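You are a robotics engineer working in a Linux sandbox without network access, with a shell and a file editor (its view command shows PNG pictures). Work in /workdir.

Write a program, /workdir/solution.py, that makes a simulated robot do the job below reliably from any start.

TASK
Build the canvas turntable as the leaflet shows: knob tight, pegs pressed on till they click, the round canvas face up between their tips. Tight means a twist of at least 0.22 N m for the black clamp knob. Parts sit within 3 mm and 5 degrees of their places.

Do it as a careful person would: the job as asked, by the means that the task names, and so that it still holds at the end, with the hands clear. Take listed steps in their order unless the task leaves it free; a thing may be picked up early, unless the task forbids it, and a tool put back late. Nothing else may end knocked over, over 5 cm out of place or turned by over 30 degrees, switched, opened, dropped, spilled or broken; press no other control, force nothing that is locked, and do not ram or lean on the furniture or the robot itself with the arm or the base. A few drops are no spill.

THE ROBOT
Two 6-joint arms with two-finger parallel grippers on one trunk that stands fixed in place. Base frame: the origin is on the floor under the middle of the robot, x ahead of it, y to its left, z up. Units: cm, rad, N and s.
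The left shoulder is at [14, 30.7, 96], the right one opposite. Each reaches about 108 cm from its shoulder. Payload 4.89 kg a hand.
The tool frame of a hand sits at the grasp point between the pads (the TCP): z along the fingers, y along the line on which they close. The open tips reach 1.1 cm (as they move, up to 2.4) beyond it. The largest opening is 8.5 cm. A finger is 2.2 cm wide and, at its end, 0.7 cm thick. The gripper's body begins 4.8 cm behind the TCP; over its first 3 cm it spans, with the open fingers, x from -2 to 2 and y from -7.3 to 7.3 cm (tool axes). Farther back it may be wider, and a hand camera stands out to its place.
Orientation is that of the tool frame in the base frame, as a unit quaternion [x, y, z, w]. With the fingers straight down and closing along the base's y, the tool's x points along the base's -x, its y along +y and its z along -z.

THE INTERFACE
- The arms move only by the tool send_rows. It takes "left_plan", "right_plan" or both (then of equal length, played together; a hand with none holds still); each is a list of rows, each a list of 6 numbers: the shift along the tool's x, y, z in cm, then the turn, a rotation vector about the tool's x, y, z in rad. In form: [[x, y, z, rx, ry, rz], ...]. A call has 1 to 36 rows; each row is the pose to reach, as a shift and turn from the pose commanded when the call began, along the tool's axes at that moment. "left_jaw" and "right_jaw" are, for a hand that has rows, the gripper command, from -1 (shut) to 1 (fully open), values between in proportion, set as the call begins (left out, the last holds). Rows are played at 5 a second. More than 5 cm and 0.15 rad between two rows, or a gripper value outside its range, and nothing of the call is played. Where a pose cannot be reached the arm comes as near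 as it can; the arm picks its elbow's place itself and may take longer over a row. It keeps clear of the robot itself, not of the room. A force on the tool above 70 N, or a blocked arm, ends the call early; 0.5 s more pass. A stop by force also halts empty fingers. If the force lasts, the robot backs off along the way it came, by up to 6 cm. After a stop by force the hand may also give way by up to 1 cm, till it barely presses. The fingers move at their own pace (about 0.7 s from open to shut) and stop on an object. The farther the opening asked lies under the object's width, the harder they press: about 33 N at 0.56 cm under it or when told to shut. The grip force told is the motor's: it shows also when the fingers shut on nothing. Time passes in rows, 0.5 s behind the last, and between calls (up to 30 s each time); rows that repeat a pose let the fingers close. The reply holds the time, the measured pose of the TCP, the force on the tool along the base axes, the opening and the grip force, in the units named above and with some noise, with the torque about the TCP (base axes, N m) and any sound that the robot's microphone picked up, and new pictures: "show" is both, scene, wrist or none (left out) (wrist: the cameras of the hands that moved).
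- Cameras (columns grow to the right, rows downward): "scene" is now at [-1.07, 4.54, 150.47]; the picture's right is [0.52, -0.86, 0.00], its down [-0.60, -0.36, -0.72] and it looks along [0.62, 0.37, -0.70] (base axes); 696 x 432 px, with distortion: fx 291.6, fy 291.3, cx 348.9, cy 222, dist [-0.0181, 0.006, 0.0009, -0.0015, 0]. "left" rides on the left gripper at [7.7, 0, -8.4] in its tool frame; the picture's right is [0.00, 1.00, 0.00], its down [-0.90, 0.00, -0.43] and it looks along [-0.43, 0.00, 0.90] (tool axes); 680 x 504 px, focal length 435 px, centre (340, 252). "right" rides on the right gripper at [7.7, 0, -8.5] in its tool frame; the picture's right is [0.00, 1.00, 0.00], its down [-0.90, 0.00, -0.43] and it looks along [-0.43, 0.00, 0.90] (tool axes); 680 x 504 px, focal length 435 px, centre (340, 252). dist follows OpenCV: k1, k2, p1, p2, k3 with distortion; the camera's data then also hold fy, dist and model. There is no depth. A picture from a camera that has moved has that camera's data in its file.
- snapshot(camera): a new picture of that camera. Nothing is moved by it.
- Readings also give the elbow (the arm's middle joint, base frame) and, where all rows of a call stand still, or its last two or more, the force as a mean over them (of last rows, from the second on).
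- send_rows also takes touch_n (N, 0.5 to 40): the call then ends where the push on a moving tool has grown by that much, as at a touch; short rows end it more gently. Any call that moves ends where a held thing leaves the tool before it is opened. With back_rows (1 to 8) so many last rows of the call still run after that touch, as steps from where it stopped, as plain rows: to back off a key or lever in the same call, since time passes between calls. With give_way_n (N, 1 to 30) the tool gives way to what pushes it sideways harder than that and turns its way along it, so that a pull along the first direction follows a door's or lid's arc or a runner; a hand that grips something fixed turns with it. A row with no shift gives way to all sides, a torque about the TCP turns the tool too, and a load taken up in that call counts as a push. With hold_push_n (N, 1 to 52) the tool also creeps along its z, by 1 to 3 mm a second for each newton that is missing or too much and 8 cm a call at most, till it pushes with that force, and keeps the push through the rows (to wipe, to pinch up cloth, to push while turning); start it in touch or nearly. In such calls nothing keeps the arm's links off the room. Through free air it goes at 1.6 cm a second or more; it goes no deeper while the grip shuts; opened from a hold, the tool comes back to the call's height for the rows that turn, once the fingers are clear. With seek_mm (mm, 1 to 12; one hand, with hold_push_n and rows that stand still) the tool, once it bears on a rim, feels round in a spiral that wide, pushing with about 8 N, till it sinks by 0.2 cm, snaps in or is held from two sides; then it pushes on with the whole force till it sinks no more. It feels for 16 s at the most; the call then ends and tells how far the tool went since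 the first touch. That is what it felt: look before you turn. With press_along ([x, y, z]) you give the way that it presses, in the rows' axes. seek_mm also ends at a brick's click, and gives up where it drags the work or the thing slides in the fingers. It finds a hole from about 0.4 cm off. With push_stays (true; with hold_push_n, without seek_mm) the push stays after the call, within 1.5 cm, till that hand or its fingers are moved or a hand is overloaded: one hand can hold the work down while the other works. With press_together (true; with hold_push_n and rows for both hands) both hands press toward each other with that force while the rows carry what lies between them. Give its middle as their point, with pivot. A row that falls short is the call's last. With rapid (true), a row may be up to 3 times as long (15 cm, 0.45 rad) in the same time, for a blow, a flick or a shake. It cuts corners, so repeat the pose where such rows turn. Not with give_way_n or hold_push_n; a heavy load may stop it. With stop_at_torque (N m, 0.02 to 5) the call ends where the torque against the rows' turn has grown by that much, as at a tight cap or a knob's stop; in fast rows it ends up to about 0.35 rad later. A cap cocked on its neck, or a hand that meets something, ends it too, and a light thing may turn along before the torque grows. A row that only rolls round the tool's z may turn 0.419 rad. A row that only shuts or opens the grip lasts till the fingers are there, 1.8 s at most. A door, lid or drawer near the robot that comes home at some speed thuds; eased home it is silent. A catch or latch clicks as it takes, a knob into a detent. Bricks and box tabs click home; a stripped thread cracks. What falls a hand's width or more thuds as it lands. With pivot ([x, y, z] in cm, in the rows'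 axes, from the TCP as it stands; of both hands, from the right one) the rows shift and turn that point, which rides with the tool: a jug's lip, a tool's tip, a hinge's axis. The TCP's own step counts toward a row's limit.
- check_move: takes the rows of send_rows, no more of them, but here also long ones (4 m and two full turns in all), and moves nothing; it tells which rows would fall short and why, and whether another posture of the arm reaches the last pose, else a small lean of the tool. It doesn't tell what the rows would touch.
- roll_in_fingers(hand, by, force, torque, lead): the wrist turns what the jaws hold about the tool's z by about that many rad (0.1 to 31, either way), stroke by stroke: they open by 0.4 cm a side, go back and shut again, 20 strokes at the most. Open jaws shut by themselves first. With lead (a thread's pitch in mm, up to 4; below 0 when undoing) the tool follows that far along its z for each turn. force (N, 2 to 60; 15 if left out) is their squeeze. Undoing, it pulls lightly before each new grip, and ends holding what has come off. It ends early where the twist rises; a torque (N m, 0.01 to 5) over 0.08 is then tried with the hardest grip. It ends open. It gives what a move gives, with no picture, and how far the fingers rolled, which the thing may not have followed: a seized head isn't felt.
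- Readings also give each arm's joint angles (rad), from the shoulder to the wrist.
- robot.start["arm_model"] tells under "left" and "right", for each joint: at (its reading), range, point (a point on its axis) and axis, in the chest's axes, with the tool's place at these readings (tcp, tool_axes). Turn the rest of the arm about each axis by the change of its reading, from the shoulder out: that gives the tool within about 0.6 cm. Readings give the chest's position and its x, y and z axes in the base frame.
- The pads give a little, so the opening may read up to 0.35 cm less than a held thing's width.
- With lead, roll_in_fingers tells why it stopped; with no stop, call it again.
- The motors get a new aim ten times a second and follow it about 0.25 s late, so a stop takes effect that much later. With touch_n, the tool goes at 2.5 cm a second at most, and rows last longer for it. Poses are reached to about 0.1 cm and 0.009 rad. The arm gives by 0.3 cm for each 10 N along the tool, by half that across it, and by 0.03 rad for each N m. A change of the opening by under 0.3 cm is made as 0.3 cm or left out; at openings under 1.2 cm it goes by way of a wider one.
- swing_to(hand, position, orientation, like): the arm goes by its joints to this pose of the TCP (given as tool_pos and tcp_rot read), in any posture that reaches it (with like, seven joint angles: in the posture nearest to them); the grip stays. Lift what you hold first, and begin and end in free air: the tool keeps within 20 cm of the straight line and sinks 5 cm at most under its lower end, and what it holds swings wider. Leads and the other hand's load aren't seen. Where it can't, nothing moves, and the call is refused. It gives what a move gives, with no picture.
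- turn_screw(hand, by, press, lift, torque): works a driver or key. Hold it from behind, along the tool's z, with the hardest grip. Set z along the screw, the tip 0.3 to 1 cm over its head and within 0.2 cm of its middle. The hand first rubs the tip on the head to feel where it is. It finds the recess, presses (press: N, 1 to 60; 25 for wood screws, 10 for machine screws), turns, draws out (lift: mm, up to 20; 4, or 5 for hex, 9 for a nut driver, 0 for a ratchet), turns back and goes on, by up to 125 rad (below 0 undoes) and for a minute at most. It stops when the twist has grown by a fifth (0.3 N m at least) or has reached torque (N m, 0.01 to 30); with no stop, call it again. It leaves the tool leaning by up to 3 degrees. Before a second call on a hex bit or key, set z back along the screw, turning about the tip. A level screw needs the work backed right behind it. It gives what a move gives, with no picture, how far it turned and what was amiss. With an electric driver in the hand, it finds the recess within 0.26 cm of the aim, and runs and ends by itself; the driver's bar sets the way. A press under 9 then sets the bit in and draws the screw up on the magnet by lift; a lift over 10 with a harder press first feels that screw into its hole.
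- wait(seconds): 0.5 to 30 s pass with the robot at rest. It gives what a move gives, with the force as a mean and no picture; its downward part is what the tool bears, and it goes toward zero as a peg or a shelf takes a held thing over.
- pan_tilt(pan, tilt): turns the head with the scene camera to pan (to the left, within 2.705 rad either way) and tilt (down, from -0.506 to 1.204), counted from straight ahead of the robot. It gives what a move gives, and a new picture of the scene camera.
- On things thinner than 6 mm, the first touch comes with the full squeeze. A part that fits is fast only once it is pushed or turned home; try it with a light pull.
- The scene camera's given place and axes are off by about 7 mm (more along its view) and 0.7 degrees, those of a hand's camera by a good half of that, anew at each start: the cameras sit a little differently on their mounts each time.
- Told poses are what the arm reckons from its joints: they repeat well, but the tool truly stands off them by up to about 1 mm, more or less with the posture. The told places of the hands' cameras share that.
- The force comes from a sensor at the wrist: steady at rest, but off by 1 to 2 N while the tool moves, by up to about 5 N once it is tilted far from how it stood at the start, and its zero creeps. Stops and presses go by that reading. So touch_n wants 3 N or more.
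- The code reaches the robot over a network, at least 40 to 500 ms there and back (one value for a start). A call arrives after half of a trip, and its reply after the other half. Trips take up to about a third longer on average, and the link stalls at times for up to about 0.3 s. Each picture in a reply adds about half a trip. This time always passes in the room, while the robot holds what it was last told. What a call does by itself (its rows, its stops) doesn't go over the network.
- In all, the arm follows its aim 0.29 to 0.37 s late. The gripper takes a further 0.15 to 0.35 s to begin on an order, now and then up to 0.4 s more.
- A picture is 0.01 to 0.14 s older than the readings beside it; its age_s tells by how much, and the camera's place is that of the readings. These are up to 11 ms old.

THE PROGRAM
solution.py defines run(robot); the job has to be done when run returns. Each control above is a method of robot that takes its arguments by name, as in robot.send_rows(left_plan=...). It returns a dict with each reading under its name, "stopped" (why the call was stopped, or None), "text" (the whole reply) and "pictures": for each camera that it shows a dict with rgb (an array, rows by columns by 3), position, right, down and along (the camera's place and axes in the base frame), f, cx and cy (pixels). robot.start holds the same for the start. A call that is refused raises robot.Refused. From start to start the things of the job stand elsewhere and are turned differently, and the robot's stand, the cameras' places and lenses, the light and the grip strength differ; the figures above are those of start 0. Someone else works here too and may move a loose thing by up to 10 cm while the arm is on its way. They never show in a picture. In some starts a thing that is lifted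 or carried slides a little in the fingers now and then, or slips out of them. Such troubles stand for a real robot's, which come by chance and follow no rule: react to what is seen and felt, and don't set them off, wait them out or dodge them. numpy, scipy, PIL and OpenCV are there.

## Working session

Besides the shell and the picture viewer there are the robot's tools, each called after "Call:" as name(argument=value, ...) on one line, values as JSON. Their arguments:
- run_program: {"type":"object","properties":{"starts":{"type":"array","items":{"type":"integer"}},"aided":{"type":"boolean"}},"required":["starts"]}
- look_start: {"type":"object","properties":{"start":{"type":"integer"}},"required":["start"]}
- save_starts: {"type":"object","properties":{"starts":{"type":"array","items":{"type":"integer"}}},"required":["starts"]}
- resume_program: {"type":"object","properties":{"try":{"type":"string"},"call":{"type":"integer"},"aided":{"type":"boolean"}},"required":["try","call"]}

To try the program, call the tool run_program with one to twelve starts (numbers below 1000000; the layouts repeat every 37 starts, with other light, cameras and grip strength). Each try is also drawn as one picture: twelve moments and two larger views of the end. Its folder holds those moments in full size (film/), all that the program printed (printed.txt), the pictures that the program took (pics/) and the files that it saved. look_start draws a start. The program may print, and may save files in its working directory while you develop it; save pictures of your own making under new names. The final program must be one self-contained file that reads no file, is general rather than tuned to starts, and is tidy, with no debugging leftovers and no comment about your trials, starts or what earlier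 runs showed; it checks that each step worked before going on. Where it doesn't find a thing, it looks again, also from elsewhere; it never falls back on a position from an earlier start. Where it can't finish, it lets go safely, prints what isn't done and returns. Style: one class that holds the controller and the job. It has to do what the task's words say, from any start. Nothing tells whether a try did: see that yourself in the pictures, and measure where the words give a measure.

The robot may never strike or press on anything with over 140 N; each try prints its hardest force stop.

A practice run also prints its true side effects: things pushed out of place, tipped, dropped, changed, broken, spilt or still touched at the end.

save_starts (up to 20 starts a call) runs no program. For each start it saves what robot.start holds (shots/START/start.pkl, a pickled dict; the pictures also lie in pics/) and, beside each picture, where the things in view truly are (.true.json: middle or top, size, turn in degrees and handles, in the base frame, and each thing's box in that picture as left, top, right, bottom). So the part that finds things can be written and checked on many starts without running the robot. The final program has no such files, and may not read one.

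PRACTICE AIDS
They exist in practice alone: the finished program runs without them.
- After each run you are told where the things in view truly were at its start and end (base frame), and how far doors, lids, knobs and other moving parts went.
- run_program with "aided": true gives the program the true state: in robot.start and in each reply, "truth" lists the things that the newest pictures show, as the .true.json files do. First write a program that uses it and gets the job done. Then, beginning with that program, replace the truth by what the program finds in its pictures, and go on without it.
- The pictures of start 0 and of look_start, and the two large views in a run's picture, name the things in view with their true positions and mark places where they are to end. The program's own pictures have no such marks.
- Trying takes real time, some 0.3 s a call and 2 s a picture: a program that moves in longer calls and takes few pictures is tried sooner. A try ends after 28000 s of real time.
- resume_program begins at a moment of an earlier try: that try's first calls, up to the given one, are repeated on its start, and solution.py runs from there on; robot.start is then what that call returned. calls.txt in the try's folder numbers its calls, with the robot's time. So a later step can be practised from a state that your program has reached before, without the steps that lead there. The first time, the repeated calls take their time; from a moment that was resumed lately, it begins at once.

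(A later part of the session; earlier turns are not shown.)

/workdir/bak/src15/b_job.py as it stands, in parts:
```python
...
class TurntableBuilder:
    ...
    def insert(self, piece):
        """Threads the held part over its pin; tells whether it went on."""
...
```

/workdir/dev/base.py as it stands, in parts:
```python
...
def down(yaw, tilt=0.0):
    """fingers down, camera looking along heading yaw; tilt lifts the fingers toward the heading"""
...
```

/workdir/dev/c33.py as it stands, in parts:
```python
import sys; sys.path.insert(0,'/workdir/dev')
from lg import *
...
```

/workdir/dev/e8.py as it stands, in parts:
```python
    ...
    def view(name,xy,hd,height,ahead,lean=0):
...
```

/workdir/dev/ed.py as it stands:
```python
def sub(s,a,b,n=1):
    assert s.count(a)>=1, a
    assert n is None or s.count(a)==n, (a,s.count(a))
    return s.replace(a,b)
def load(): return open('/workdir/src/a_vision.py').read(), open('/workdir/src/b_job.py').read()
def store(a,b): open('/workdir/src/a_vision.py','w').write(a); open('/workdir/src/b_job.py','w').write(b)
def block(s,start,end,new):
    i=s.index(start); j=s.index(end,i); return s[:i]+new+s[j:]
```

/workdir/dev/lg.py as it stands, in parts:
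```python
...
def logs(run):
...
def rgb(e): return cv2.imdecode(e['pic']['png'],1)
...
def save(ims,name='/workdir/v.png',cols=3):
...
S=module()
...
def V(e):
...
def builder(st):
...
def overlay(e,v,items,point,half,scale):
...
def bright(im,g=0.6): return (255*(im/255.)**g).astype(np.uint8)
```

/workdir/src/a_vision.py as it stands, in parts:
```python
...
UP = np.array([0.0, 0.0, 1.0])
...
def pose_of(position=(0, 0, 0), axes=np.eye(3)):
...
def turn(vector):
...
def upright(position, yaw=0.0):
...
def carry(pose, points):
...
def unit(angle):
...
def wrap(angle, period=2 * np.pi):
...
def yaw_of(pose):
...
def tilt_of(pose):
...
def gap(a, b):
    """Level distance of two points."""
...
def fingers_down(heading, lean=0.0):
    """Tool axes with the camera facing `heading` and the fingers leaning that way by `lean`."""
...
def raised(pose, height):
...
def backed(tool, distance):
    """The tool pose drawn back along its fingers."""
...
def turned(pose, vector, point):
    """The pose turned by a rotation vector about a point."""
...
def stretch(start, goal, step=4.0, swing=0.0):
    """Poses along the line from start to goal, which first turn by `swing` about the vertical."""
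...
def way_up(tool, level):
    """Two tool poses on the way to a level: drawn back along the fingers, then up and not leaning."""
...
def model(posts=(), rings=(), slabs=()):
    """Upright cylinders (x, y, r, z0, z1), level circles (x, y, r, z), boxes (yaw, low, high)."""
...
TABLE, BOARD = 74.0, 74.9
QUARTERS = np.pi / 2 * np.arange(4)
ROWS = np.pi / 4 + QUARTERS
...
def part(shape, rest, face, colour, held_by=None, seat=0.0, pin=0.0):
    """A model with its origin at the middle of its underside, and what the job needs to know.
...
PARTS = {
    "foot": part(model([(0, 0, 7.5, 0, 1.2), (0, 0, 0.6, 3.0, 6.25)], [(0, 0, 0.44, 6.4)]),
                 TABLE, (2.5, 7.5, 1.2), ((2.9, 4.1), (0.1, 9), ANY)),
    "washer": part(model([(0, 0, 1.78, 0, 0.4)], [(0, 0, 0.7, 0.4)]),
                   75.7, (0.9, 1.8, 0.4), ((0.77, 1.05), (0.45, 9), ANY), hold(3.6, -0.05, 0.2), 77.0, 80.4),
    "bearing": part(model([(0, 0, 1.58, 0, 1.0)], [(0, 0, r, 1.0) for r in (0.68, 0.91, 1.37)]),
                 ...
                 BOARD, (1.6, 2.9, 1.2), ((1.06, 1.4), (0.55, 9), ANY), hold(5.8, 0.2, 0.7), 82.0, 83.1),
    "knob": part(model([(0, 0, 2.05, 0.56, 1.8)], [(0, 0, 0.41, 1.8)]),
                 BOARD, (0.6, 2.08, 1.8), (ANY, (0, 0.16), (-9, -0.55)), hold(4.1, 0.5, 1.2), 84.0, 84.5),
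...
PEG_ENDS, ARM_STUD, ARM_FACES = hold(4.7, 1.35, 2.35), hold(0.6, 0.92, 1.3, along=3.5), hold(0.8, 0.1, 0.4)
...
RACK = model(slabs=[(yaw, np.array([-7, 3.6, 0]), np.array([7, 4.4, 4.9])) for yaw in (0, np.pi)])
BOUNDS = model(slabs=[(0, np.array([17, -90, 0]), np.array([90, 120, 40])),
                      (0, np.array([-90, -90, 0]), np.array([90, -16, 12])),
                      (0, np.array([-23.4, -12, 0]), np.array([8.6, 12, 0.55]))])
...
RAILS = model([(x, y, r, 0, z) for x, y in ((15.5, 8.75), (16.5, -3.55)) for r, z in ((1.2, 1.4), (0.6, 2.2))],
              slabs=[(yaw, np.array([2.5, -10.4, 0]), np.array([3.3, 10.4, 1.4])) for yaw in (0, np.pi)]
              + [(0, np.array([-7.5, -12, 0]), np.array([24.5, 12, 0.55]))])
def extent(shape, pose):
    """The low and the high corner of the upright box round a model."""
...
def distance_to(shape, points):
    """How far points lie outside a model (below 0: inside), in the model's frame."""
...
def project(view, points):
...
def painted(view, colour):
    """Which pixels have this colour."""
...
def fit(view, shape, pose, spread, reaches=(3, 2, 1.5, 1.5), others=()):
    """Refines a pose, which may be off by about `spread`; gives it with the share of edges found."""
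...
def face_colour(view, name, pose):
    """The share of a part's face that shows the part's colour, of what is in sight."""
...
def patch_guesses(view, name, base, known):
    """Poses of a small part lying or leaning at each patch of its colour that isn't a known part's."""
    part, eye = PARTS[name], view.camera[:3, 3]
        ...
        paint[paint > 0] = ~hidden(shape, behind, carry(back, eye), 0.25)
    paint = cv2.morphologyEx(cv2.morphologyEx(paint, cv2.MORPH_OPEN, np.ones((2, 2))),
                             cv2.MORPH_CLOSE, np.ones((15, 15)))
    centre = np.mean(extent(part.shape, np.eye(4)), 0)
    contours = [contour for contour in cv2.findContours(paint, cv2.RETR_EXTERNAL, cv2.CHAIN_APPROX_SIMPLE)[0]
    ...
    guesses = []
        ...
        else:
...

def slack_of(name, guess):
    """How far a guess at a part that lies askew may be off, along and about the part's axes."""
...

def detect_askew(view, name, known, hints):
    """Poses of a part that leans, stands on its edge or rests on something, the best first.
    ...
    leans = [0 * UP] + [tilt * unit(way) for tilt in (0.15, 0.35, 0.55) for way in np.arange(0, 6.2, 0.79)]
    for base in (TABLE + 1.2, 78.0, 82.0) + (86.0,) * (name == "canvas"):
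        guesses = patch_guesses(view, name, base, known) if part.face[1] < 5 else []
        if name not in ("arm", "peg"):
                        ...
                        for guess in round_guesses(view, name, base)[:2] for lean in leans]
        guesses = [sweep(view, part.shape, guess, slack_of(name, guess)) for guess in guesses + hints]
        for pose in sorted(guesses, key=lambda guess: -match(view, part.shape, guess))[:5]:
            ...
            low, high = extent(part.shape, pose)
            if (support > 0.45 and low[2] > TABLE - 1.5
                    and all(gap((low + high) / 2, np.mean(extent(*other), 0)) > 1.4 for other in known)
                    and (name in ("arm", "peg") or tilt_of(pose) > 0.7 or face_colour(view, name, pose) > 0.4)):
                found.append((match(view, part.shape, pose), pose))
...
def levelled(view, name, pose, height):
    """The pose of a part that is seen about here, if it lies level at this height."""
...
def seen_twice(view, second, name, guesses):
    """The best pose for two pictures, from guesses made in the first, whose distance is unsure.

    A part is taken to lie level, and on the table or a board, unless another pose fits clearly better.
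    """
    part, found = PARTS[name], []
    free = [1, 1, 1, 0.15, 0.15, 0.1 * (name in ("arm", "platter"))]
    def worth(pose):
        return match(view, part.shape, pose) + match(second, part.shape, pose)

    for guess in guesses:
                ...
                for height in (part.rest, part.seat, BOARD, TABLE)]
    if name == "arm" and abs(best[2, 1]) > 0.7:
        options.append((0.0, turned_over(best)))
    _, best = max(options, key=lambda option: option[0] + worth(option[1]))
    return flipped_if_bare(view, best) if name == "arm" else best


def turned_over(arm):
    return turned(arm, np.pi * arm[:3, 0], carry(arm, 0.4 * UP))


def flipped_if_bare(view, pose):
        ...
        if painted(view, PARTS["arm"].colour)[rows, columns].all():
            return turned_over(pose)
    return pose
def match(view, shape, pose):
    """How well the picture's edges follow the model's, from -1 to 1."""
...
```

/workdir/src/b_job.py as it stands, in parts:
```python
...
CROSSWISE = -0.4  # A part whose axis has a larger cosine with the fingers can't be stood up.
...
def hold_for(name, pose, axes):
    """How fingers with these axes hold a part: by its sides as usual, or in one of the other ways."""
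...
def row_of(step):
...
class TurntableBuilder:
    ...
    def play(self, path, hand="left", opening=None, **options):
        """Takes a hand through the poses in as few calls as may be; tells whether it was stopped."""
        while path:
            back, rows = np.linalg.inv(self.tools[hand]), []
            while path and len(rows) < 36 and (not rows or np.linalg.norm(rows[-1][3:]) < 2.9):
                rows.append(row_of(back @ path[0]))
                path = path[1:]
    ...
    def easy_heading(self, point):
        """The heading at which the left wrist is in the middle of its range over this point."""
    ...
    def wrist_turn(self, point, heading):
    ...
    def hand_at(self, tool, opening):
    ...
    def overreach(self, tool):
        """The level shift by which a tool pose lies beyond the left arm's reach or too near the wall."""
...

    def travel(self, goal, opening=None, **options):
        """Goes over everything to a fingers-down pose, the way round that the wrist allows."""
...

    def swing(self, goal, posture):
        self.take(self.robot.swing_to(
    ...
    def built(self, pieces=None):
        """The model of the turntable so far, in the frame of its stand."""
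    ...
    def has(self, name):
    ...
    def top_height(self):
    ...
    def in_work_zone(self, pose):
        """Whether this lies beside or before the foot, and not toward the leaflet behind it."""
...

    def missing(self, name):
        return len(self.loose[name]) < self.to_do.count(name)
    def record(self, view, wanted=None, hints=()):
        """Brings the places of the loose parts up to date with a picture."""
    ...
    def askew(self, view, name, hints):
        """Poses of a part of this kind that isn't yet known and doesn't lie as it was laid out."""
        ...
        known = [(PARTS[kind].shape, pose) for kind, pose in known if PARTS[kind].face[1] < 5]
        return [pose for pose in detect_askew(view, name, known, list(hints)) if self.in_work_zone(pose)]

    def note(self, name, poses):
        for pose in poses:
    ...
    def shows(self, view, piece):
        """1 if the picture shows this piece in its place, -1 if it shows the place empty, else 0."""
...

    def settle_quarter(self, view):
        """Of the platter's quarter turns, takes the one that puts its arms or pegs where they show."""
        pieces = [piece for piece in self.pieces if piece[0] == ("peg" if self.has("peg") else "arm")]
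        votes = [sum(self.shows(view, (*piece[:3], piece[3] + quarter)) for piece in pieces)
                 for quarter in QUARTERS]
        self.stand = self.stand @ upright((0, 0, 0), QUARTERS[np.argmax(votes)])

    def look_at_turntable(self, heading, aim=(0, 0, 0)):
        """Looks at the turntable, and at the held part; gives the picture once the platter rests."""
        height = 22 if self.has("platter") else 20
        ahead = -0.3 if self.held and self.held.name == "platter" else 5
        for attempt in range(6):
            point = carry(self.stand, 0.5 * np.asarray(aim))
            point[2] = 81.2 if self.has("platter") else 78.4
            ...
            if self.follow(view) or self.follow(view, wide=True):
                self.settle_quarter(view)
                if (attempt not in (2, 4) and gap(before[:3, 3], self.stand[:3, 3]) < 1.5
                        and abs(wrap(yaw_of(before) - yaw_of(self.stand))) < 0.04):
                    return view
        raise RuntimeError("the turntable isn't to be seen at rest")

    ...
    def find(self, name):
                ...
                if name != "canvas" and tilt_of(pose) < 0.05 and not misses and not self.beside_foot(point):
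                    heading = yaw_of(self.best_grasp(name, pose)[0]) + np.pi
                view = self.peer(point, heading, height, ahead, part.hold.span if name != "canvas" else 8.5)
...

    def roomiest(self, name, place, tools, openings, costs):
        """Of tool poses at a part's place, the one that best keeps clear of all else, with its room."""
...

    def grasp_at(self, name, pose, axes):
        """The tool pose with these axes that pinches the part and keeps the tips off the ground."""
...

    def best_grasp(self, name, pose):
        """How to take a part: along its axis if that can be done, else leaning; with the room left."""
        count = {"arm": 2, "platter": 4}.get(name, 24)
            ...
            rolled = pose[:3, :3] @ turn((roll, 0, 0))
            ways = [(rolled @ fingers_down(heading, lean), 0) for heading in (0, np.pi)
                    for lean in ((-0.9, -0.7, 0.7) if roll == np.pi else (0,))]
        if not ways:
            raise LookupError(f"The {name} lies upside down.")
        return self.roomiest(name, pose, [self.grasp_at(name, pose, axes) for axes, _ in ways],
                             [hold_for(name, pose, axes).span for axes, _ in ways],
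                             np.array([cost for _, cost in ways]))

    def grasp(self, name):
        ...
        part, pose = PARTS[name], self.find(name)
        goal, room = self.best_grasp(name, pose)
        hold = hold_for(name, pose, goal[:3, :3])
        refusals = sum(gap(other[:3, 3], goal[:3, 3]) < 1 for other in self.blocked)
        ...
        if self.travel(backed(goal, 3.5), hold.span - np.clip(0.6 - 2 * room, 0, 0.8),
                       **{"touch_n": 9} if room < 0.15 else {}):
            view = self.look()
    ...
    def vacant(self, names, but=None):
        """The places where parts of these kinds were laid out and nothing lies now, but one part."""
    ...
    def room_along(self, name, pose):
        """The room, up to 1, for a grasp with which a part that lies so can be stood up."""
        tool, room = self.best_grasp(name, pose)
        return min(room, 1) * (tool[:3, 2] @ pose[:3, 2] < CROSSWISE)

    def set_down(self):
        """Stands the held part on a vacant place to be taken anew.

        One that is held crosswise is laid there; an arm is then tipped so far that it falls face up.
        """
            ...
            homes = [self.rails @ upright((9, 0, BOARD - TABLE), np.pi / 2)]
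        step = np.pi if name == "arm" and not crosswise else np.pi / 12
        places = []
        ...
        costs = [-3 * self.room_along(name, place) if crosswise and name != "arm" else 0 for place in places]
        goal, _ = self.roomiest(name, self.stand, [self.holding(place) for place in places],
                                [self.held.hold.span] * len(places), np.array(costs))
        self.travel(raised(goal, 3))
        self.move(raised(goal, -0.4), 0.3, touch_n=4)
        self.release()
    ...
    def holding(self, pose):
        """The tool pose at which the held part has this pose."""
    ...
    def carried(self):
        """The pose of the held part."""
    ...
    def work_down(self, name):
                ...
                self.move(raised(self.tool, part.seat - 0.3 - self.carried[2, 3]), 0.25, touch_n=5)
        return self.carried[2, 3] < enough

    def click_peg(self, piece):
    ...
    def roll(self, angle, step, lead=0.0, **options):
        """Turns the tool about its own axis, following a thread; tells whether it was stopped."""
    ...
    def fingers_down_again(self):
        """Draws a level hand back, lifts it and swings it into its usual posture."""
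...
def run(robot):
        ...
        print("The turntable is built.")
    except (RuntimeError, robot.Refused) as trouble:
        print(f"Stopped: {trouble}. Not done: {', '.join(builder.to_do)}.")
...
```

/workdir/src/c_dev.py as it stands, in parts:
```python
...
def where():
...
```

View /workdir/v.png

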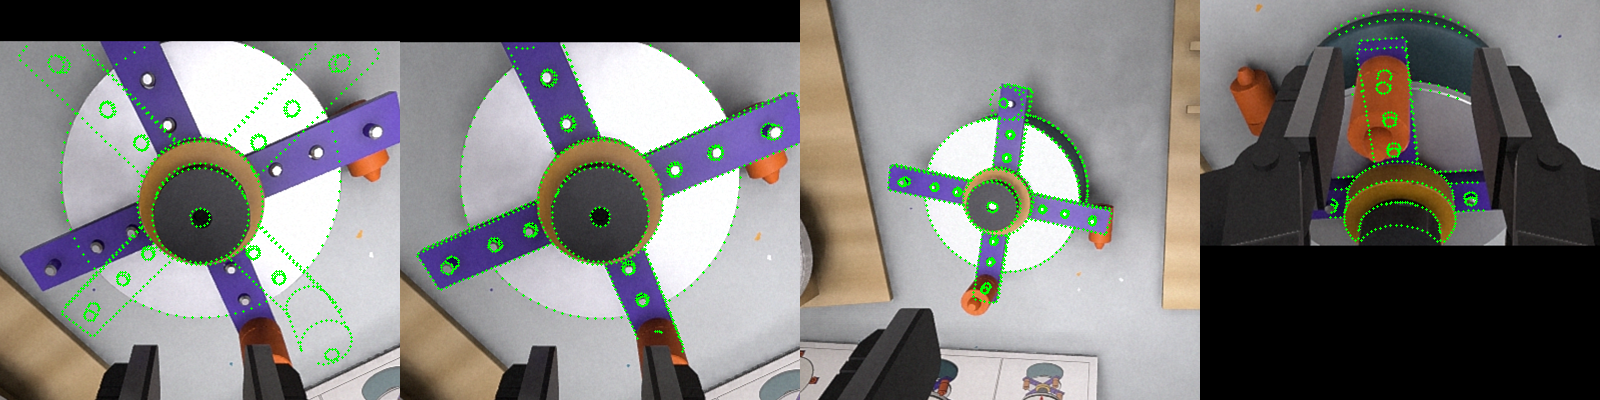

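```bash
cd /workdir; cat > dev/e38.py <<'EOF'
import sys; sys.path.insert(0,'/workdir/dev')
from ed import *
a,b=load()
# vision
a=sub(a,'''part(model([(0, 0, 2.05, 0.56, 1.8)], [(0, 0, 0.41, 1.8)]),''','''part(model([(0, 0, 2.05, 0.56, 1.8), (0, 0, 1.8, 0, 0.56)], [(0, 0, 0.41, z) for z in (0, 1.8)]),''')
a=sub(a,'''    for base in (TABLE + 1.2, 78.0, 82.0) + (86.0,) * (name == "canvas"):
''','''    bases = (TABLE + 1.2, 78.0, 82.0) + (86.0,) * (name == "canvas")
    for base in (base for base in bases if base < view.camera[2, 3] - 8):
''')
a=sub(a,'''            if (support > 0.45 and low[2] > TABLE - 1.5
''','''            faceless = name in ("arm", "peg") or name != "knob" and tilt_of(pose) > 0.7
            if (support > 0.45 and low[2] > TABLE - 1.5
''')
a=sub(a,'''(name in ("arm", "peg") or tilt_of(pose) > 0.7 or face_colour(view, name, pose) > 0.4)''','''(faceless or face_colour(view, name, pose) > 0.4)''')
a=sub(a,'''        options.append((0.0, turned_over(best)))
''','''        options.append((0.0, turned_over(name, best)))
    elif name == "knob":
        options.append((0.0, turned_over(name, best)))
        for height in (BOARD, TABLE):
            over = turned_over(name, levelled(view, name, best, height))
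            options.append((0.1, fit(view, part.shape, over, [1, 1, 0, 0, 0, 0])[0]))
''')
a=sub(a,'''def turned_over(arm):
    return turned(arm, np.pi * arm[:3, 0], carry(arm, 0.4 * UP))
''','''def turned_over(name, pose):
    return turned(pose, np.pi * pose[:3, 0], carry(pose, PARTS[name].face[2] / 2 * UP))
''')
a=sub(a,'''return turned_over(pose)''','''return turned_over("arm", pose)''')
# moving
b=sub(b,'''            back, rows = np.linalg.inv(self.tools[hand]), []
''','''            back, rows = np.linalg.inv(self.tools[hand]), []
            path = stretch(self.tools[hand], path[0], 4.5)[:-1] + path
''')
b=block(b,'''    def travel(self''','''    def swing(self''','''    def way_to(self, goal):
        """The path over everything to a fingers-down pose, the way round that the wrist allows."""
        start = self.tool
        reach = max(self.held.grip[2, 3] + 0.5, 2.4) if self.held else 2.4
        level = max(81.8, self.top_height()) + 2.2 + reach
        if gap(start[:3, 3], goal[:3, 3]) < 1.0 and min(tilt_of(start), tilt_of(goal)) > 3:
            level = min(level, max(start[2, 3], goal[2, 3]))
        joints = self.reading["left_joint angles"]
        now = joints[6] - joints[0]
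        now += wrap(yaw_of(start) + np.pi - now)
        then = self.easy_heading(goal[:3, 3]) + self.wrist_turn(goal[:3, 3], yaw_of(goal) + np.pi)
        (out, up), (near, over) = way_up(start, level), way_up(goal, level)
        path = (stretch(start, out, 3) + stretch(out, up, 3) + stretch(up, over, 4, then - now)
                + stretch(over, near, 3) + stretch(near, goal, 3) + [goal] * 2)
        return [pose_of(-self.overreach(pose)) @ pose for pose in path]

    def can_reach(self, goal):
        """Whether the left arm gets to a pose; the robot is asked if the fingers lean there."""
        if goal[2, 2] < -0.95:
            return True
        rows = [row_of(np.linalg.inv(self.tool) @ pose).tolist() for pose in self.way_to(goal)[::-3][::-1]]
        return "fall short" not in self.robot.check_move(left_plan=rows[-36:])["text"]

    def travel(self, goal, opening=None, **options):
        """Goes over everything to a fingers-down pose; tells whether it got there."""
        self.fingers_down_again()
        for _ in range(3):
            path = self.way_to(goal)
            if (self.play(path, opening=opening, **options) or np.linalg.norm(self.reading["left_ft_force"]) > 15
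                    or np.linalg.norm(self.tool[:3, 3] - path[-1][:3, 3]) < 0.8):
                break
        return np.linalg.norm(self.tool[:3, 3] - goal[:3, 3]) < 0.8

''')
b=block(b,'''    def settle_quarter(self''','''    def look_at_turntable''','''    def settle_quarter(self, view):
        """Takes the platter's quarter turn that puts its arms or pegs where they show; tells if it is clear."""
        pieces = [piece for piece in self.pieces if piece[0] == ("peg" if self.has("peg") else "arm")]
        if not pieces:
            return True
        seen = [self.shows(view, (*pieces[0][:3], row)) for row in ROWS]
        taken = np.isin(ROWS, [piece[3] for piece in pieces])
        votes = [np.roll(taken, quarters) @ seen for quarters in range(4)]
        self.stand = self.stand @ upright((0, 0, 0), QUARTERS[np.argmax(votes)])
        return seen.count(0) < 2

''')
b=sub(b,'''        ahead = -0.3 if self.held and self.held.name == "platter" else 5
        for attempt in range(6):''','''        ahead = -0.3 if self.held and self.held.name == "platter" else 5
        doubtful = False
        for attempt in range(6):''')
b=sub(b,'''                self.settle_quarter(view)
                if (attempt not in (2, 4) and gap(before[:3, 3], self.stand[:3, 3]) < 1.5
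                        and abs(wrap(yaw_of(before) - yaw_of(self.stand))) < 0.04):
                    return view
''','''                clear = self.settle_quarter(view)
                spin = abs(wrap(yaw_of(before) - yaw_of(self.stand)))
                doubtful = (doubtful or spin > 0.3) and not clear and attempt < 2
                if (attempt not in (2, 4) and not doubtful and spin < 0.04
                        and gap(before[:3, 3], self.stand[:3, 3]) < 1.5):
                    return view
''')
# ranking
b=block(b,'''    def roomiest(self''','''    def grasp_at(self''','''    def ranked(self, name, place, tools, openings, costs):
        """Tool poses at a part's place with the room on their way in, those that keep clear first."""
        things = [(self.built(), self.stand), (RACK, self.rack), (BOUNDS, self.rack), (RAILS, self.rails)]
        things += [(PARTS[kind].shape, pose) for kind, places in self.loose.items() for pose in places
                   if kind != name or gap(pose[:3, 3], place[:3, 3]) > 2]
        balls = np.array([[self.hand_at(backed(tool, back), opening) for back in (0, 2.5, 5, 8.5)]
                          for tool, opening in zip(tools, openings)])
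        centres, radii = balls[..., :3].reshape(-1, 3), balls[..., 3].ravel()
        room = [distance_to(shape, carry(np.linalg.inv(pose), centres)) for shape, pose in things]
        room.append(np.where(radii > 0, centres[:, 2] - BOARD, 2))
        room.append(np.hypot(*(centres - self.bases["left"])[:, :2].T) - 6)
        room = (np.min(room, 0) - radii).reshape(len(tools), -1).min(1)
        worth = np.minimum(room, 2) - costs - 10 * (room < 0.15)
        for index, tool in enumerate(tools):
            wrist = abs(self.wrist_turn(tool[:3, 3], yaw_of(tool) + np.pi))
            worth[index] -= 0.3 * wrist + 20 * (wrist > 2.75 - 0.5 * (np.pi - tilt_of(tool)))
            worth[index] -= 20 * self.overreach(backed(tool, 4)).any()
            for other in self.blocked:
                if gap(other[:3, 3], tool[:3, 3]) < 2 and abs(other[:3, 1] @ tool[:3, 1]) > 0.85:
                    worth[index] -= 1.5 + 1.5 * (other[:3, 0] @ tool[:3, 0] > 0.97)
        return [(tools[index], room[index]) for index in np.argsort(-worth, kind="stable")]

    def first_in_reach(self, choices):
        return next((choice for choice in choices if self.can_reach(choice[0])), choices[0])

''')
b=sub(b,'''    def best_grasp(self, name, pose):
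        """How to take a part: along its axis if that can be done, else leaning; with the room left."""''','''    def grasps(self, name, pose):
        """The ways to take a part, along its axis if that can be done, else leaning; the best first."""''')
b=sub(b,'''            ways = [(rolled @ fingers_down(heading, lean), 0) for heading in (0, np.pi)
                    for lean in ((-0.9, -0.7, 0.7) if roll == np.pi else (0,))]
        if not ways:
            raise LookupError(f"The {name} lies upside down.")
        return self.roomiest(name, pose, [self.grasp_at(name, pose, axes) for axes, _ in ways],
                             [hold_for(name, pose, axes).span for axes, _ in ways],
                             np.array([cost for _, cost in ways]))
''','''            ways = [(rolled @ fingers_down(heading, lean), 2 * (lean < 0)) for heading in (0, np.pi)
                    for lean in ((0.7, -0.9) if abs(pose[2, 1]) < 0.7 else (0,))]
        ways = ways or [(fingers_down(heading, lean), 0) for heading in np.arange(0, 6.2, np.pi / 12)
                        for lean in (0.65, -0.9)]
        return self.ranked(name, pose, [self.grasp_at(name, pose, axes) for axes, _ in ways],
                           [hold_for(name, pose, axes).span for axes, _ in ways],
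                           np.array([cost for _, cost in ways]))
''')
b=sub(b,'''heading = yaw_of(self.best_grasp(name, pose)[0]) + np.pi''','''heading = yaw_of(self.grasps(name, pose)[0][0]) + np.pi''')
b=sub(b,'''        goal, room = self.best_grasp(name, pose)
        hold =''','''        goal, room = self.first_in_reach(self.grasps(name, pose))
        hold =''')
b=sub(b,'''        tool, room = self.best_grasp(name, pose)
''','''        tool, room = self.grasps(name, pose)[0]
''')
b=sub(b,'''**{"touch_n": 9} if room < 0.15 else {}):''','''**{"touch_n": 9} if room < 0.15 or pose[2, 3] != part.rest else {}):''')
b=block(b,'''        One that is held crosswise is laid there''','''        step = np.pi if name''','''        One that is held crosswise is laid there, or tipped as far toward face up as the hand can lean.
        """
        name, grip = self.held.name, self.held.grip
        crosswise = grip[2, 2] > CROSSWISE
        attitude = pose_of(axes=self.carried[:3, :3]) if crosswise else np.eye(4)
        homes = self.vacant([name] + ["bearing", "ring", "knob"] * int(crosswise)) or self.homes[name]
        if crosswise and (name == "arm" or grip[2, 2] > 0.5):
            way = np.cross(-grip[2, :3], UP)
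            tilt = 0.82 if self.held.hold is ARM_FACES else 1.27 if name == "arm" else np.pi / 2
            attitude = pose_of(axes=turn(tilt * way / np.linalg.norm(way)))
            if name == "arm":
                homes = [self.rails @ upright((9, 0, BOARD - TABLE), np.pi / 2)]
''')
b=sub(b,'''        goal, _ = self.roomiest(name, self.stand, [self.holding(place) for place in places],
                                [self.held.hold.span] * len(places), np.array(costs))
        self.travel(raised(goal, 3))
''','''        goal, _ = self.first_in_reach(self.ranked(name, self.stand, [self.holding(place) for place in places],
                                                  [self.held.hold.span] * len(places), np.array(costs)))
        self.travel(raised(goal, 3))
''')
b=sub(b,'''        return self.carried[2, 3] < enough
''','''        return (part.seat - 0.25 if name == "peg" else TABLE) < self.carried[2, 3] < enough
''')
b=sub(b,'''    except (RuntimeError, robot.Refused) as trouble:''','''    except Exception as trouble:''')
store(a,b)
EOF
python3 dev/e38.py; sed -i 's/b.best_grasp(\([^)]*\))/b.grasps(\1)[0]/' dev/c33.py dev/c28.py
cat > dev/c34.py <<'EOF'
import sys; sys.path.insert(0,'/workdir/dev')
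from lg import *
import time
L=logs('029_start104'); ims=[]
sh=S.PARTS['knob'].shape
for n,m in ((183,185),(195,197)):
    e=L[n]; v=V(e); w=V(L[m]); b=builder(e['state']); b.loose['knob']=[]
    b.record(v,'knob'); print([p[:3,3] for p in b.loose['knob']])
    pose=b.loose['knob'][0]; b.loose['knob']=[]
    ps=b.askew(v,'knob',[pose])
    p=S.seen_twice(v,w,'knob',ps[:5]+[pose])
    print(n,p[:3,3],p[2,:3],np.degrees(S.yaw_of(p)))
    ims.append(overlay(e,v,[(sh,p)],(69.1,41.4,75),60,3))
    b.loose['knob']=[p]; t=time.time()
    g,room=b.grasps('knob',p)[0]; print('   grasp',g[:3,3],g[:3,2],g[:3,0],room,time.time()-t)
    grip=np.linalg.inv(g)@p; print(grip)
    b.held=S.SimpleNamespace(name='knob',grip=grip,hold=S.hold_for('knob',p,g[:3,:3])); b.tools['left']=g; b.loose['knob']=[]
    b.travel=lambda goal,**k: print('   travel',goal[:3,3],goal[:3,2],goal[:3,0],'knob',(goal@grip)[:3,3],(goal@grip)[2,:3])
    b.move=lambda *a,**k: None; b.release=lambda: None; b.can_reach=lambda g: True; t=time.time()
    b.set_down(); print(time.time()-t)
L=logs('029_start103')
for n in (239,241,245,247,249,253,287,365):
    e=L[n]; v=V(e); b=builder(e['state']); hint=b.loose['knob'][:1]; b.loose['knob']=[]
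    b.record(v,'knob',hint); print(n,[(p[:3,3],p[2,2].round(2)) for p in hint],[(p[:3,3],p[2,2].round(2)) for p in b.loose['knob']])
    ims.append(bright(overlay(e,v,[(sh,p) for p in b.loose['knob']],(52.8,44.4,76),90,2)))
save(ims,cols=5)
EOF
time python3 dev/c34.py
```

```text
[array([69.17, 41.41, 73.6 ])]
183 [69.14 41.44 73.52] [0. 0. 1.] 0.0076004844641213865
   grasp [69.14 41.44 76.28] [ 0.  0. -1.] [-0.95  0.31  0.  ] 0.5260137070094881 0.18990111351013184
[[-0.95  0.31  0.    0.  ]
 [ 0.31  0.95  0.    0.  ]
 [ 0.    0.   -1.    2.76]
 [ 0.    0.    0.    1.  ]]
   travel [84.18 20.46 80.57] [ 0.  0. -1.] [-0.95  0.31  0.  ] knob [84.18 20.46 77.81] [0. 0. 1.]
0.04980111122131348
[array([69.19, 41.41, 73.58])]
195 [69.16 41.43 73.5 ] [0. 0. 1.] 0.15446658392785512
   grasp [69.16 41.43 76.28] [ 0.  0. -1.] [-0.45  0.89  0.  ] 0.5123556080138458 0.1892244815826416
[[-0.45  0.9   0.    0.  ]
 [ 0.9   0.45  0.    0.  ]
 [ 0.    0.   -1.    2.78]
 [ 0.    0.    0.    1.  ]]
   travel [84.18 20.46 80.59] [ 0.  0. -1.] [-0.98 -0.2   0.  ] knob [84.18 20.46 77.81] [0. 0. 1.]
0.05043745040893555
239 [] []
241 [(array([50.81, 46.17, 82.31]), np.float64(-0.11))] []
245 [(array([52.1 , 49.1 , 78.97]), np.float64(-0.06))] []
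247 [(array([58.35, 44.03, 78.27]), np.float64(0.24))] []
249 [(array([41.23, 42.12, 79.37]), np.float64(-0.12))] []
253 [(array([49.21, 47.02, 82.59]), np.float64(0.36))] [(array([52.11, 53.15, 76.6 ]), np.float64(-0.11))]
287 [(array([62.13, 30.04, 75.36]), np.float64(0.32))] [(array([52.86, 29.27, 82.88]), np.float64(0.83))]
365 [(array([53.66, 45.85, 75.1 ]), np.float64(-0.02))] [(array([53.5 , 45.24, 75.66]), np.float64(0.0))]
real	0m31.302s
user	0m49.795s
sys	0m0.260s
```

View /workdir/v.png

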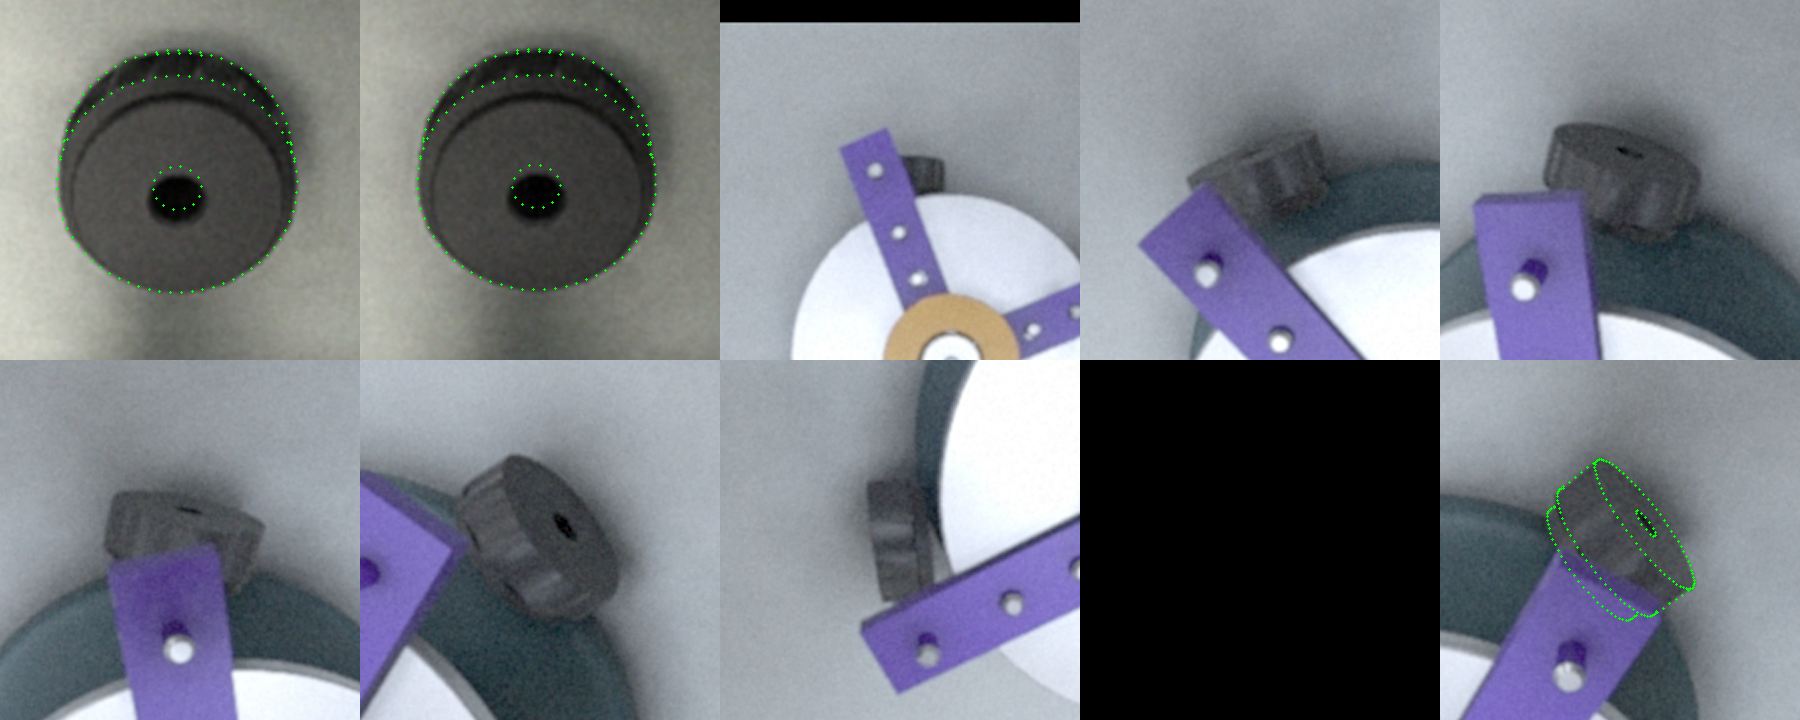

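```bash
cd /workdir; cat > dev/e39.py <<'EOF'
import sys; sys.path.insert(0,'/workdir/dev')
from ed import *
a,b=load()
a=block(a,'def slack_of(','def detect_askew','''def slack_of(view, name, guess):
    """How far a guess may be off across the line of sight, along and about the part's axes."""
    sight = np.abs((guess[:3, 3] - view.camera[:3, 3]) @ guess[:3, :3])
    toward = sight == sight.max()
    shifts = {"arm": (1.0, 0.5, 0.5), "peg": 0.8, "knob": 1.2}.get(name, 0.7)
    return np.r_[shifts * ~toward, 0.08 * toward * (name == "arm")]


''')
a=sub(a,'slack_of(name, guess)) for','slack_of(view, name, guess)) for')
a=sub(a,'''    _, best = max(options, key=lambda option: option[0] + worth(option[1]))
''','''    _, best = max(options, key=lambda option: option[0] + worth(option[1])
                  - (extent(part.shape, option[1])[0][2] < TABLE - 0.35))
''')
store(a,b)
EOF
python3 dev/e39.py; time python3 dev/c34.py; cat > dev/c35.py <<'EOF'
import sys; sys.path.insert(0,'/workdir/dev')
from lg import *
L=logs('029_start103'); ims=[]
for n in (239,241,245,249,253):
    e=L[n]; v=V(e); p=S.painted(v,S.PARTS['knob'].colour)
    im=rgb(e).copy(); im[p]=(255,0,0); ims.append(cv2.resize(im,None,fx=0.55,fy=0.55))
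save(ims,cols=5)
EOF
python3 dev/c35.py
```

```text
[array([69.17, 41.41, 73.6 ])]
183 [69.29 41.34 74.  ] [0. 0. 1.] 0.0
   grasp [69.29 41.34 76.7 ] [ 0.  0. -1.] [-0.95  0.32  0.  ] 0.9662658839154901 0.20396184921264648
[[-0.95  0.32  0.    0.  ]
 [ 0.32  0.95  0.   -0.  ]
 [ 0.    0.   -1.    2.7 ]
 [ 0.    0.    0.    1.  ]]
   travel [84.18 20.46 80.51] [ 0.  0. -1.] [-0.95  0.32  0.  ] knob [84.18 20.46 77.81] [0. 0. 1.]
0.05353569984436035
[array([69.19, 41.41, 73.58])]
195 [69.32 41.33 74.  ] [0. 0. 1.] 0.0
   grasp [69.32 41.33 76.7 ] [ 0.  0. -1.] [-0.45  0.89  0.  ] 0.9574347437233897 0.20116925239562988
[[-0.45  0.89  0.    0.  ]
 [ 0.89  0.45  0.    0.  ]
 [ 0.    0.   -1.    2.7 ]
 [ 0.    0.    0.    1.  ]]
   travel [84.18 20.46 80.51] [ 0.  0. -1.] [-0.95  0.32  0.  ] knob [84.18 20.46 77.81] [0. 0. 1.]
0.05385851860046387
239 [] []
241 [(array([50.81, 46.17, 82.31]), np.float64(-0.11))] []
245 [(array([52.1 , 49.1 , 78.97]), np.float64(-0.06))] [(array([57.32, 46.13, 78.68]), np.float64(0.41))]
247 [(array([58.35, 44.03, 78.27]), np.float64(0.24))] [(array([40.73, 42.12, 76.39]), np.float64(-0.11))]
249 [(array([41.23, 42.12, 79.37]), np.float64(-0.12))] []
253 [(array([49.21, 47.02, 82.59]), np.float64(0.36))] [(array([34.16, 37.74, 78.94]), np.float64(0.83))]
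287 [(array([62.13, 30.04, 75.36]), np.float64(0.32))] [(array([53.01, 29.41, 82.36]), np.float64(0.99))]
365 [(array([53.66, 45.85, 75.1 ]), np.float64(-0.02))] [(array([53.5 , 45.24, 75.66]), np.float64(0.0))]
real	0m32.531s
user	0m51.641s
sys	0m0.223s
```

View /workdir/v.png

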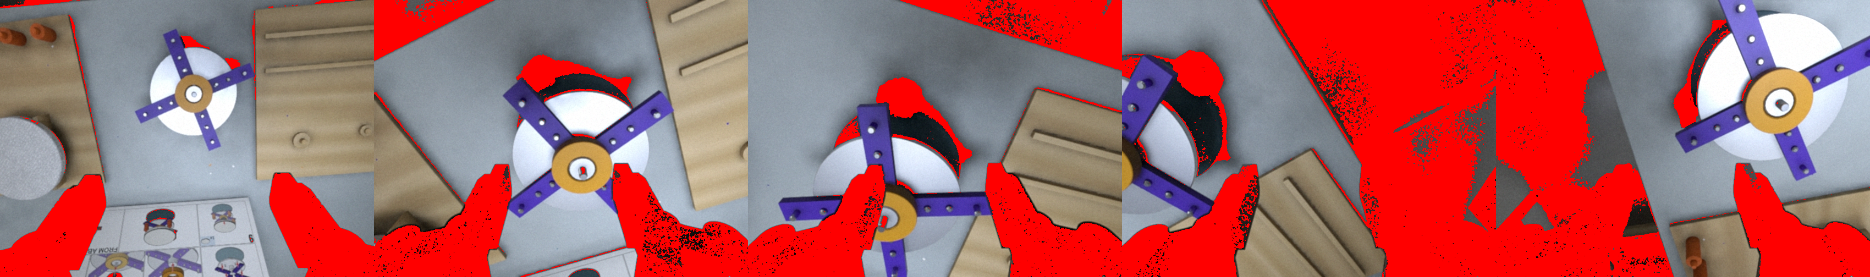

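```bash
cd /workdir; cat > dev/c36.py <<'EOF'
import sys; sys.path.insert(0,'/workdir/dev')
from lg import *
sh=S.PARTS['knob'].shape; ims=[]
for run,n,m,pt in (('029_start104',183,185,(69.1,41.4,74)),('029_start104',195,197,(69.1,41.4,74)),('029_start109',190,192,None),('029_start103',382,384,None)):
    L=logs(run); ks=[k for k in L if k>=n][:2] if pt is None else (n,m)
    if pt is None:
        t=[x for x in L[ks[0]]['truth'] if 'knob' in x['name']][0]; pt=(*t['centre'][:2],t['centre'][2]-0.9); print(t, [L[k]['where'] for k in ks])
    v,w=V(L[ks[0]]),V(L[ks[1]])
    for flip in (0,1):
        for dz in (-0.5,0):
            p=S.upright(np.array(pt)+(0,0,dz))
            if flip: p=S.turned_over('knob',p)
            p,s=S.fit(v,sh,p,[1,1,0,0,0,0],(4,3,2,1.5),[w])
            print(run,flip,dz,p[:3,3],round(s,2),round(S.match(v,sh,p),2),round(S.match(w,sh,p),2))
            if dz==0 and n in (183,190): ims.append(bright(overlay(L[ks[0]],v,[(sh,p)],np.array(pt)+(0,0,1),60,3)))
save(ims,cols=4)
EOF
python3 dev/c36.py
```

```text
029_start104 0 -0.5 [69.11 41.44 73.5 ] 0.74 0.81 0.72
029_start104 0 0 [69.31 41.36 74.  ] 0.47 0.73 0.68
029_start104 1 -0.5 [69.07 41.43 75.3 ] 0.36 0.46 0.43
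029_start104 1 0 [69.1  41.44 75.8 ] 0.69 0.82 0.71
029_start104 0 -0.5 [69.14 41.43 73.5 ] 0.76 0.81 0.74
029_start104 0 0 [69.29 41.41 74.  ] 0.4 0.57 0.75
029_start104 1 -0.5 [68.96 41.51 75.3 ] 0.46 0.67 0.52
029_start104 1 0 [69.13 41.44 75.8 ] 0.72 0.82 0.74
{'name': 'black clamp knob', 'centre': [83.5, 23.0, 75.8], 'size': [4.2, 4.2, 1.8], 'yaw': -37.0, 'tilt': 0, 'foot_top_z': [74.9, 76.7]} ['peer<find<grasp', 'peer<settled<find']
029_start109 0 -0.5 [83.6  23.08 74.4 ] 0.44 0.38 0.83
029_start109 0 0 [83.53 23.2  74.9 ] 0.83 0.89 0.87
029_start109 1 -0.5 [83.55 22.9  76.2 ] 0.25 0.31 0.3
029_start109 1 0 [83.54 22.96 76.7 ] 0.28 0.33 0.43
{'name': 'black clamp knob', 'centre': [83.0, 21.0, 75.8], 'size': [4.2, 4.2, 1.8], 'yaw': 15.0, 'tilt': 0, 'foot_top_z': [74.9, 76.7]} ['peer<find<grasp', 'grasp<add<attempt']
029_start103 0 -0.5 [83.02 21.06 74.4 ] 0.27 0.45 0.23
029_start103 0 0 [83.07 21.05 74.9 ] 0.72 0.79 0.76
029_start103 1 -0.5 [83.02 21.04 76.2 ] 0.23 0.26 0.22
029_start103 1 0 [83.06 21.05 76.7 ] 0.24 0.29 0.24
```

View /workdir/v.png

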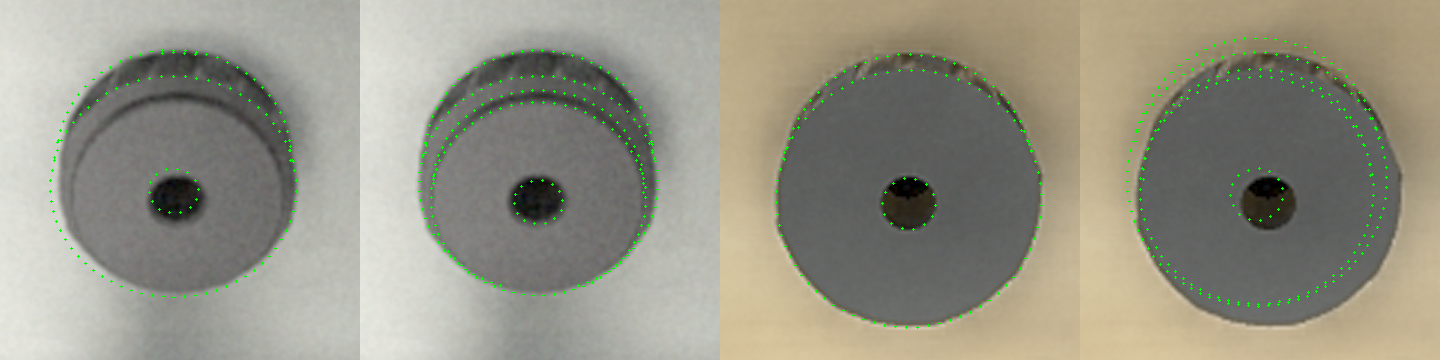

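```bash
cd /workdir; cat > dev/c37.py <<'EOF'
import sys,glob,os; sys.path.insert(0,'/workdir/dev')
from lg import *
sh=S.PARTS['knob'].shape
for run in sorted(glob.glob('runs/02[89]_start*')):
    run=os.path.basename(run); L=logs(run); out=[]
    for n,e in L.items():
        if not e['where'].startswith(('peer','grasp')): continue
        t=[x for x in e['truth'] or [] if 'knob' in x['name'] and x['tilt'] in (0,180) and x['centre'][2]<80]
        if not t: continue
        v=V(e); c=np.array(t[0]['centre'])
        if np.linalg.norm(S.project(v,c)-(340,230))>120 or e['where'].startswith('grasp'): continue
        p=S.upright(c-(0,0,0.9+0.56*(t[0]['tilt']>0))); p,_=S.fit(v,sh,p,[1,1,0,0,0,0])
        q=S.turned(p,np.pi*p[:3,0],S.carry(p,1.18*S.UP))
        out.append((t[0]['tilt'],round(float(S.match(v,sh,p)),2),round(float(S.match(v,sh,q)),2)))
    print(run,out)
EOF
python3 dev/c37.py
```

```text
028_start100 []
028_start101 []
028_start102 [(0, 0.9, 0.54), (0, 0.88, 0.53), (0, 0.87, 0.49), (0, 0.85, 0.49)]
028_start103 [(0, 0.82, 0.52), (0, 0.84, 0.5)]
028_start104 []
028_start105 [(0, 0.9, 0.57)]
028_start106 [(0, 0.83, 0.52), (0, 0.83, 0.49)]
028_start107 [(0, 0.85, 0.5)]
029_start100 [(0, 0.86, 0.52)]
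029_start101 []
029_start103 [(0, 0.84, 0.52), (0, 0.8, 0.5)]
029_start104 [(0, 0.84, 0.53)]
029_start108 [(0, 0.88, 0.54)]
029_start109 [(0, 0.92, 0.58), (0, 0.88, 0.55), (0, 0.87, 0.57)]
029_start110 [(0, 0.86, 0.56)]
029_start111 [(0, 0.88, 0.57)]
```

```bash
cd /workdir; cat > dev/e40.py <<'EOF'
import sys; sys.path.insert(0,'/workdir/dev')
from ed import *
a,b=load()
a=block(a,'''    if name == "arm" and abs(best[2, 1]) > 0.7:''','''    _, best = max(options''','''    if name == "knob" or name == "arm" and abs(best[2, 1]) > 0.7:
        options.append((0.0, turned_over(name, best)))
''')
a=sub(a,'''        return match(view, part.shape, pose) + match(second, part.shape, pose)
''','''        return (match(view, part.shape, pose) + match(second, part.shape, pose)
                - 0.15 * pose[2, 2] * (name == "knob"))
''')
a=sub(a,'''    A part is taken to lie level, and on the table or a board, unless another pose fits clearly better.
''','''    A part is taken to lie level, and on the table or a board, unless another pose fits clearly better.
    The knob is taken to be upside down if that fits as well, since an upright one shows no hub.
''')
a=sub(a,'''carry(pose, PARTS[name].face[2] / 2 * UP))''','''carry(pose, PARTS[name].hold.middle))''')
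a=sub(a,'''    paint = cv2.morphologyEx(cv2.morphologyEx(paint, cv2.MORPH_OPEN, np.ones((2, 2))),
                             cv2.MORPH_CLOSE, np.ones((15, 15)))
''','''    thinnest, widest_gap = (10, 1) if name == "knob" else (2, 15)
    paint = cv2.morphologyEx(cv2.morphologyEx(paint, cv2.MORPH_OPEN, np.ones((thinnest, thinnest))),
                             cv2.MORPH_CLOSE, np.ones((widest_gap, widest_gap)))
''')
b=sub(b,'''        return [pose for pose in detect_askew(view, name, known, list(hints)) if self.in_work_zone(pose)]
''','''        return [pose for pose in detect_askew(view, name, known, list(hints))
                if self.in_work_zone(pose) and not self.before_table(pose)]
''')
b=sub(b,'''    def missing(self''','''    def before_table(self, pose):
        """Whether this lies well before both boards, where the table has ended."""
        return (np.linalg.inv(self.rack) @ pose)[0, 3] < -27 and (np.linalg.inv(self.rails) @ pose)[0, 3] < -11

    def missing(self''')
b=sub(b,'''        ways = ways or [(fingers_down(heading, lean), 0) for heading in np.arange(0, 6.2, np.pi / 12)
                        for lean in (0.65, -0.9)]
''','''        ways = ways or [(fingers_down(heading, lean), 10 * abs(unit(heading + np.pi / 2) @ pose[:3, 2]))
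                        for heading in np.arange(0, 6.2, np.pi / 12) for lean in (0.65, -0.9)]
''')
store(a,b)
EOF
python3 dev/e40.py; time python3 dev/c34.py
```

```text
[array([69.17, 41.41, 73.6 ])]
183 [69.29 41.34 74.  ] [0. 0. 1.] 0.0
   grasp [69.29 41.34 76.7 ] [ 0.  0. -1.] [-0.95  0.32  0.  ] 0.9662658839154901 0.2050766944885254
[[-0.95  0.32  0.    0.  ]
 [ 0.32  0.95  0.   -0.  ]
 [ 0.    0.   -1.    2.7 ]
 [ 0.    0.    0.    1.  ]]
   travel [84.18 20.46 80.51] [ 0.  0. -1.] [-0.95  0.32  0.  ] knob [84.18 20.46 77.81] [0. 0. 1.]
0.0548558235168457
[array([69.19, 41.41, 73.58])]
195 [68.94 41.46 75.94] [ 0.17  0.03 -0.99] -0.17186764887840938
   grasp [69.97 40.6  76.31] [-0.55  0.55 -0.62] [-0.44  0.44  0.78] 1.7397880170272833 0.09240269660949707
[[-0.3  -0.41 -0.86  0.55]
 [ 0.7  -0.71  0.1  -0.12]
 [-0.65 -0.57  0.5   1.28]
 [ 0.    0.    0.    1.  ]]
   travel [73.65 32.24 81.33] [ 0.03  0.5  -0.86] [-0.17 -0.85 -0.5 ] knob [73.72 32.4  79.95] [ 0.75  0.66 -0.  ]
3.880404472351074
239 [] []
241 [(array([50.81, 46.17, 82.31]), np.float64(-0.11))] []
245 [(array([52.1 , 49.1 , 78.97]), np.float64(-0.06))] []
247 [(array([58.35, 44.03, 78.27]), np.float64(0.24))] []
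249 [(array([41.23, 42.12, 79.37]), np.float64(-0.12))] []
253 [(array([49.21, 47.02, 82.59]), np.float64(0.36))] []
287 [(array([62.13, 30.04, 75.36]), np.float64(0.32))] []
365 [(array([53.66, 45.85, 75.1 ]), np.float64(-0.02))] [(array([53.5 , 45.24, 75.66]), np.float64(0.0))]
real	0m31.051s
user	0m46.849s
sys	0m0.164s
```

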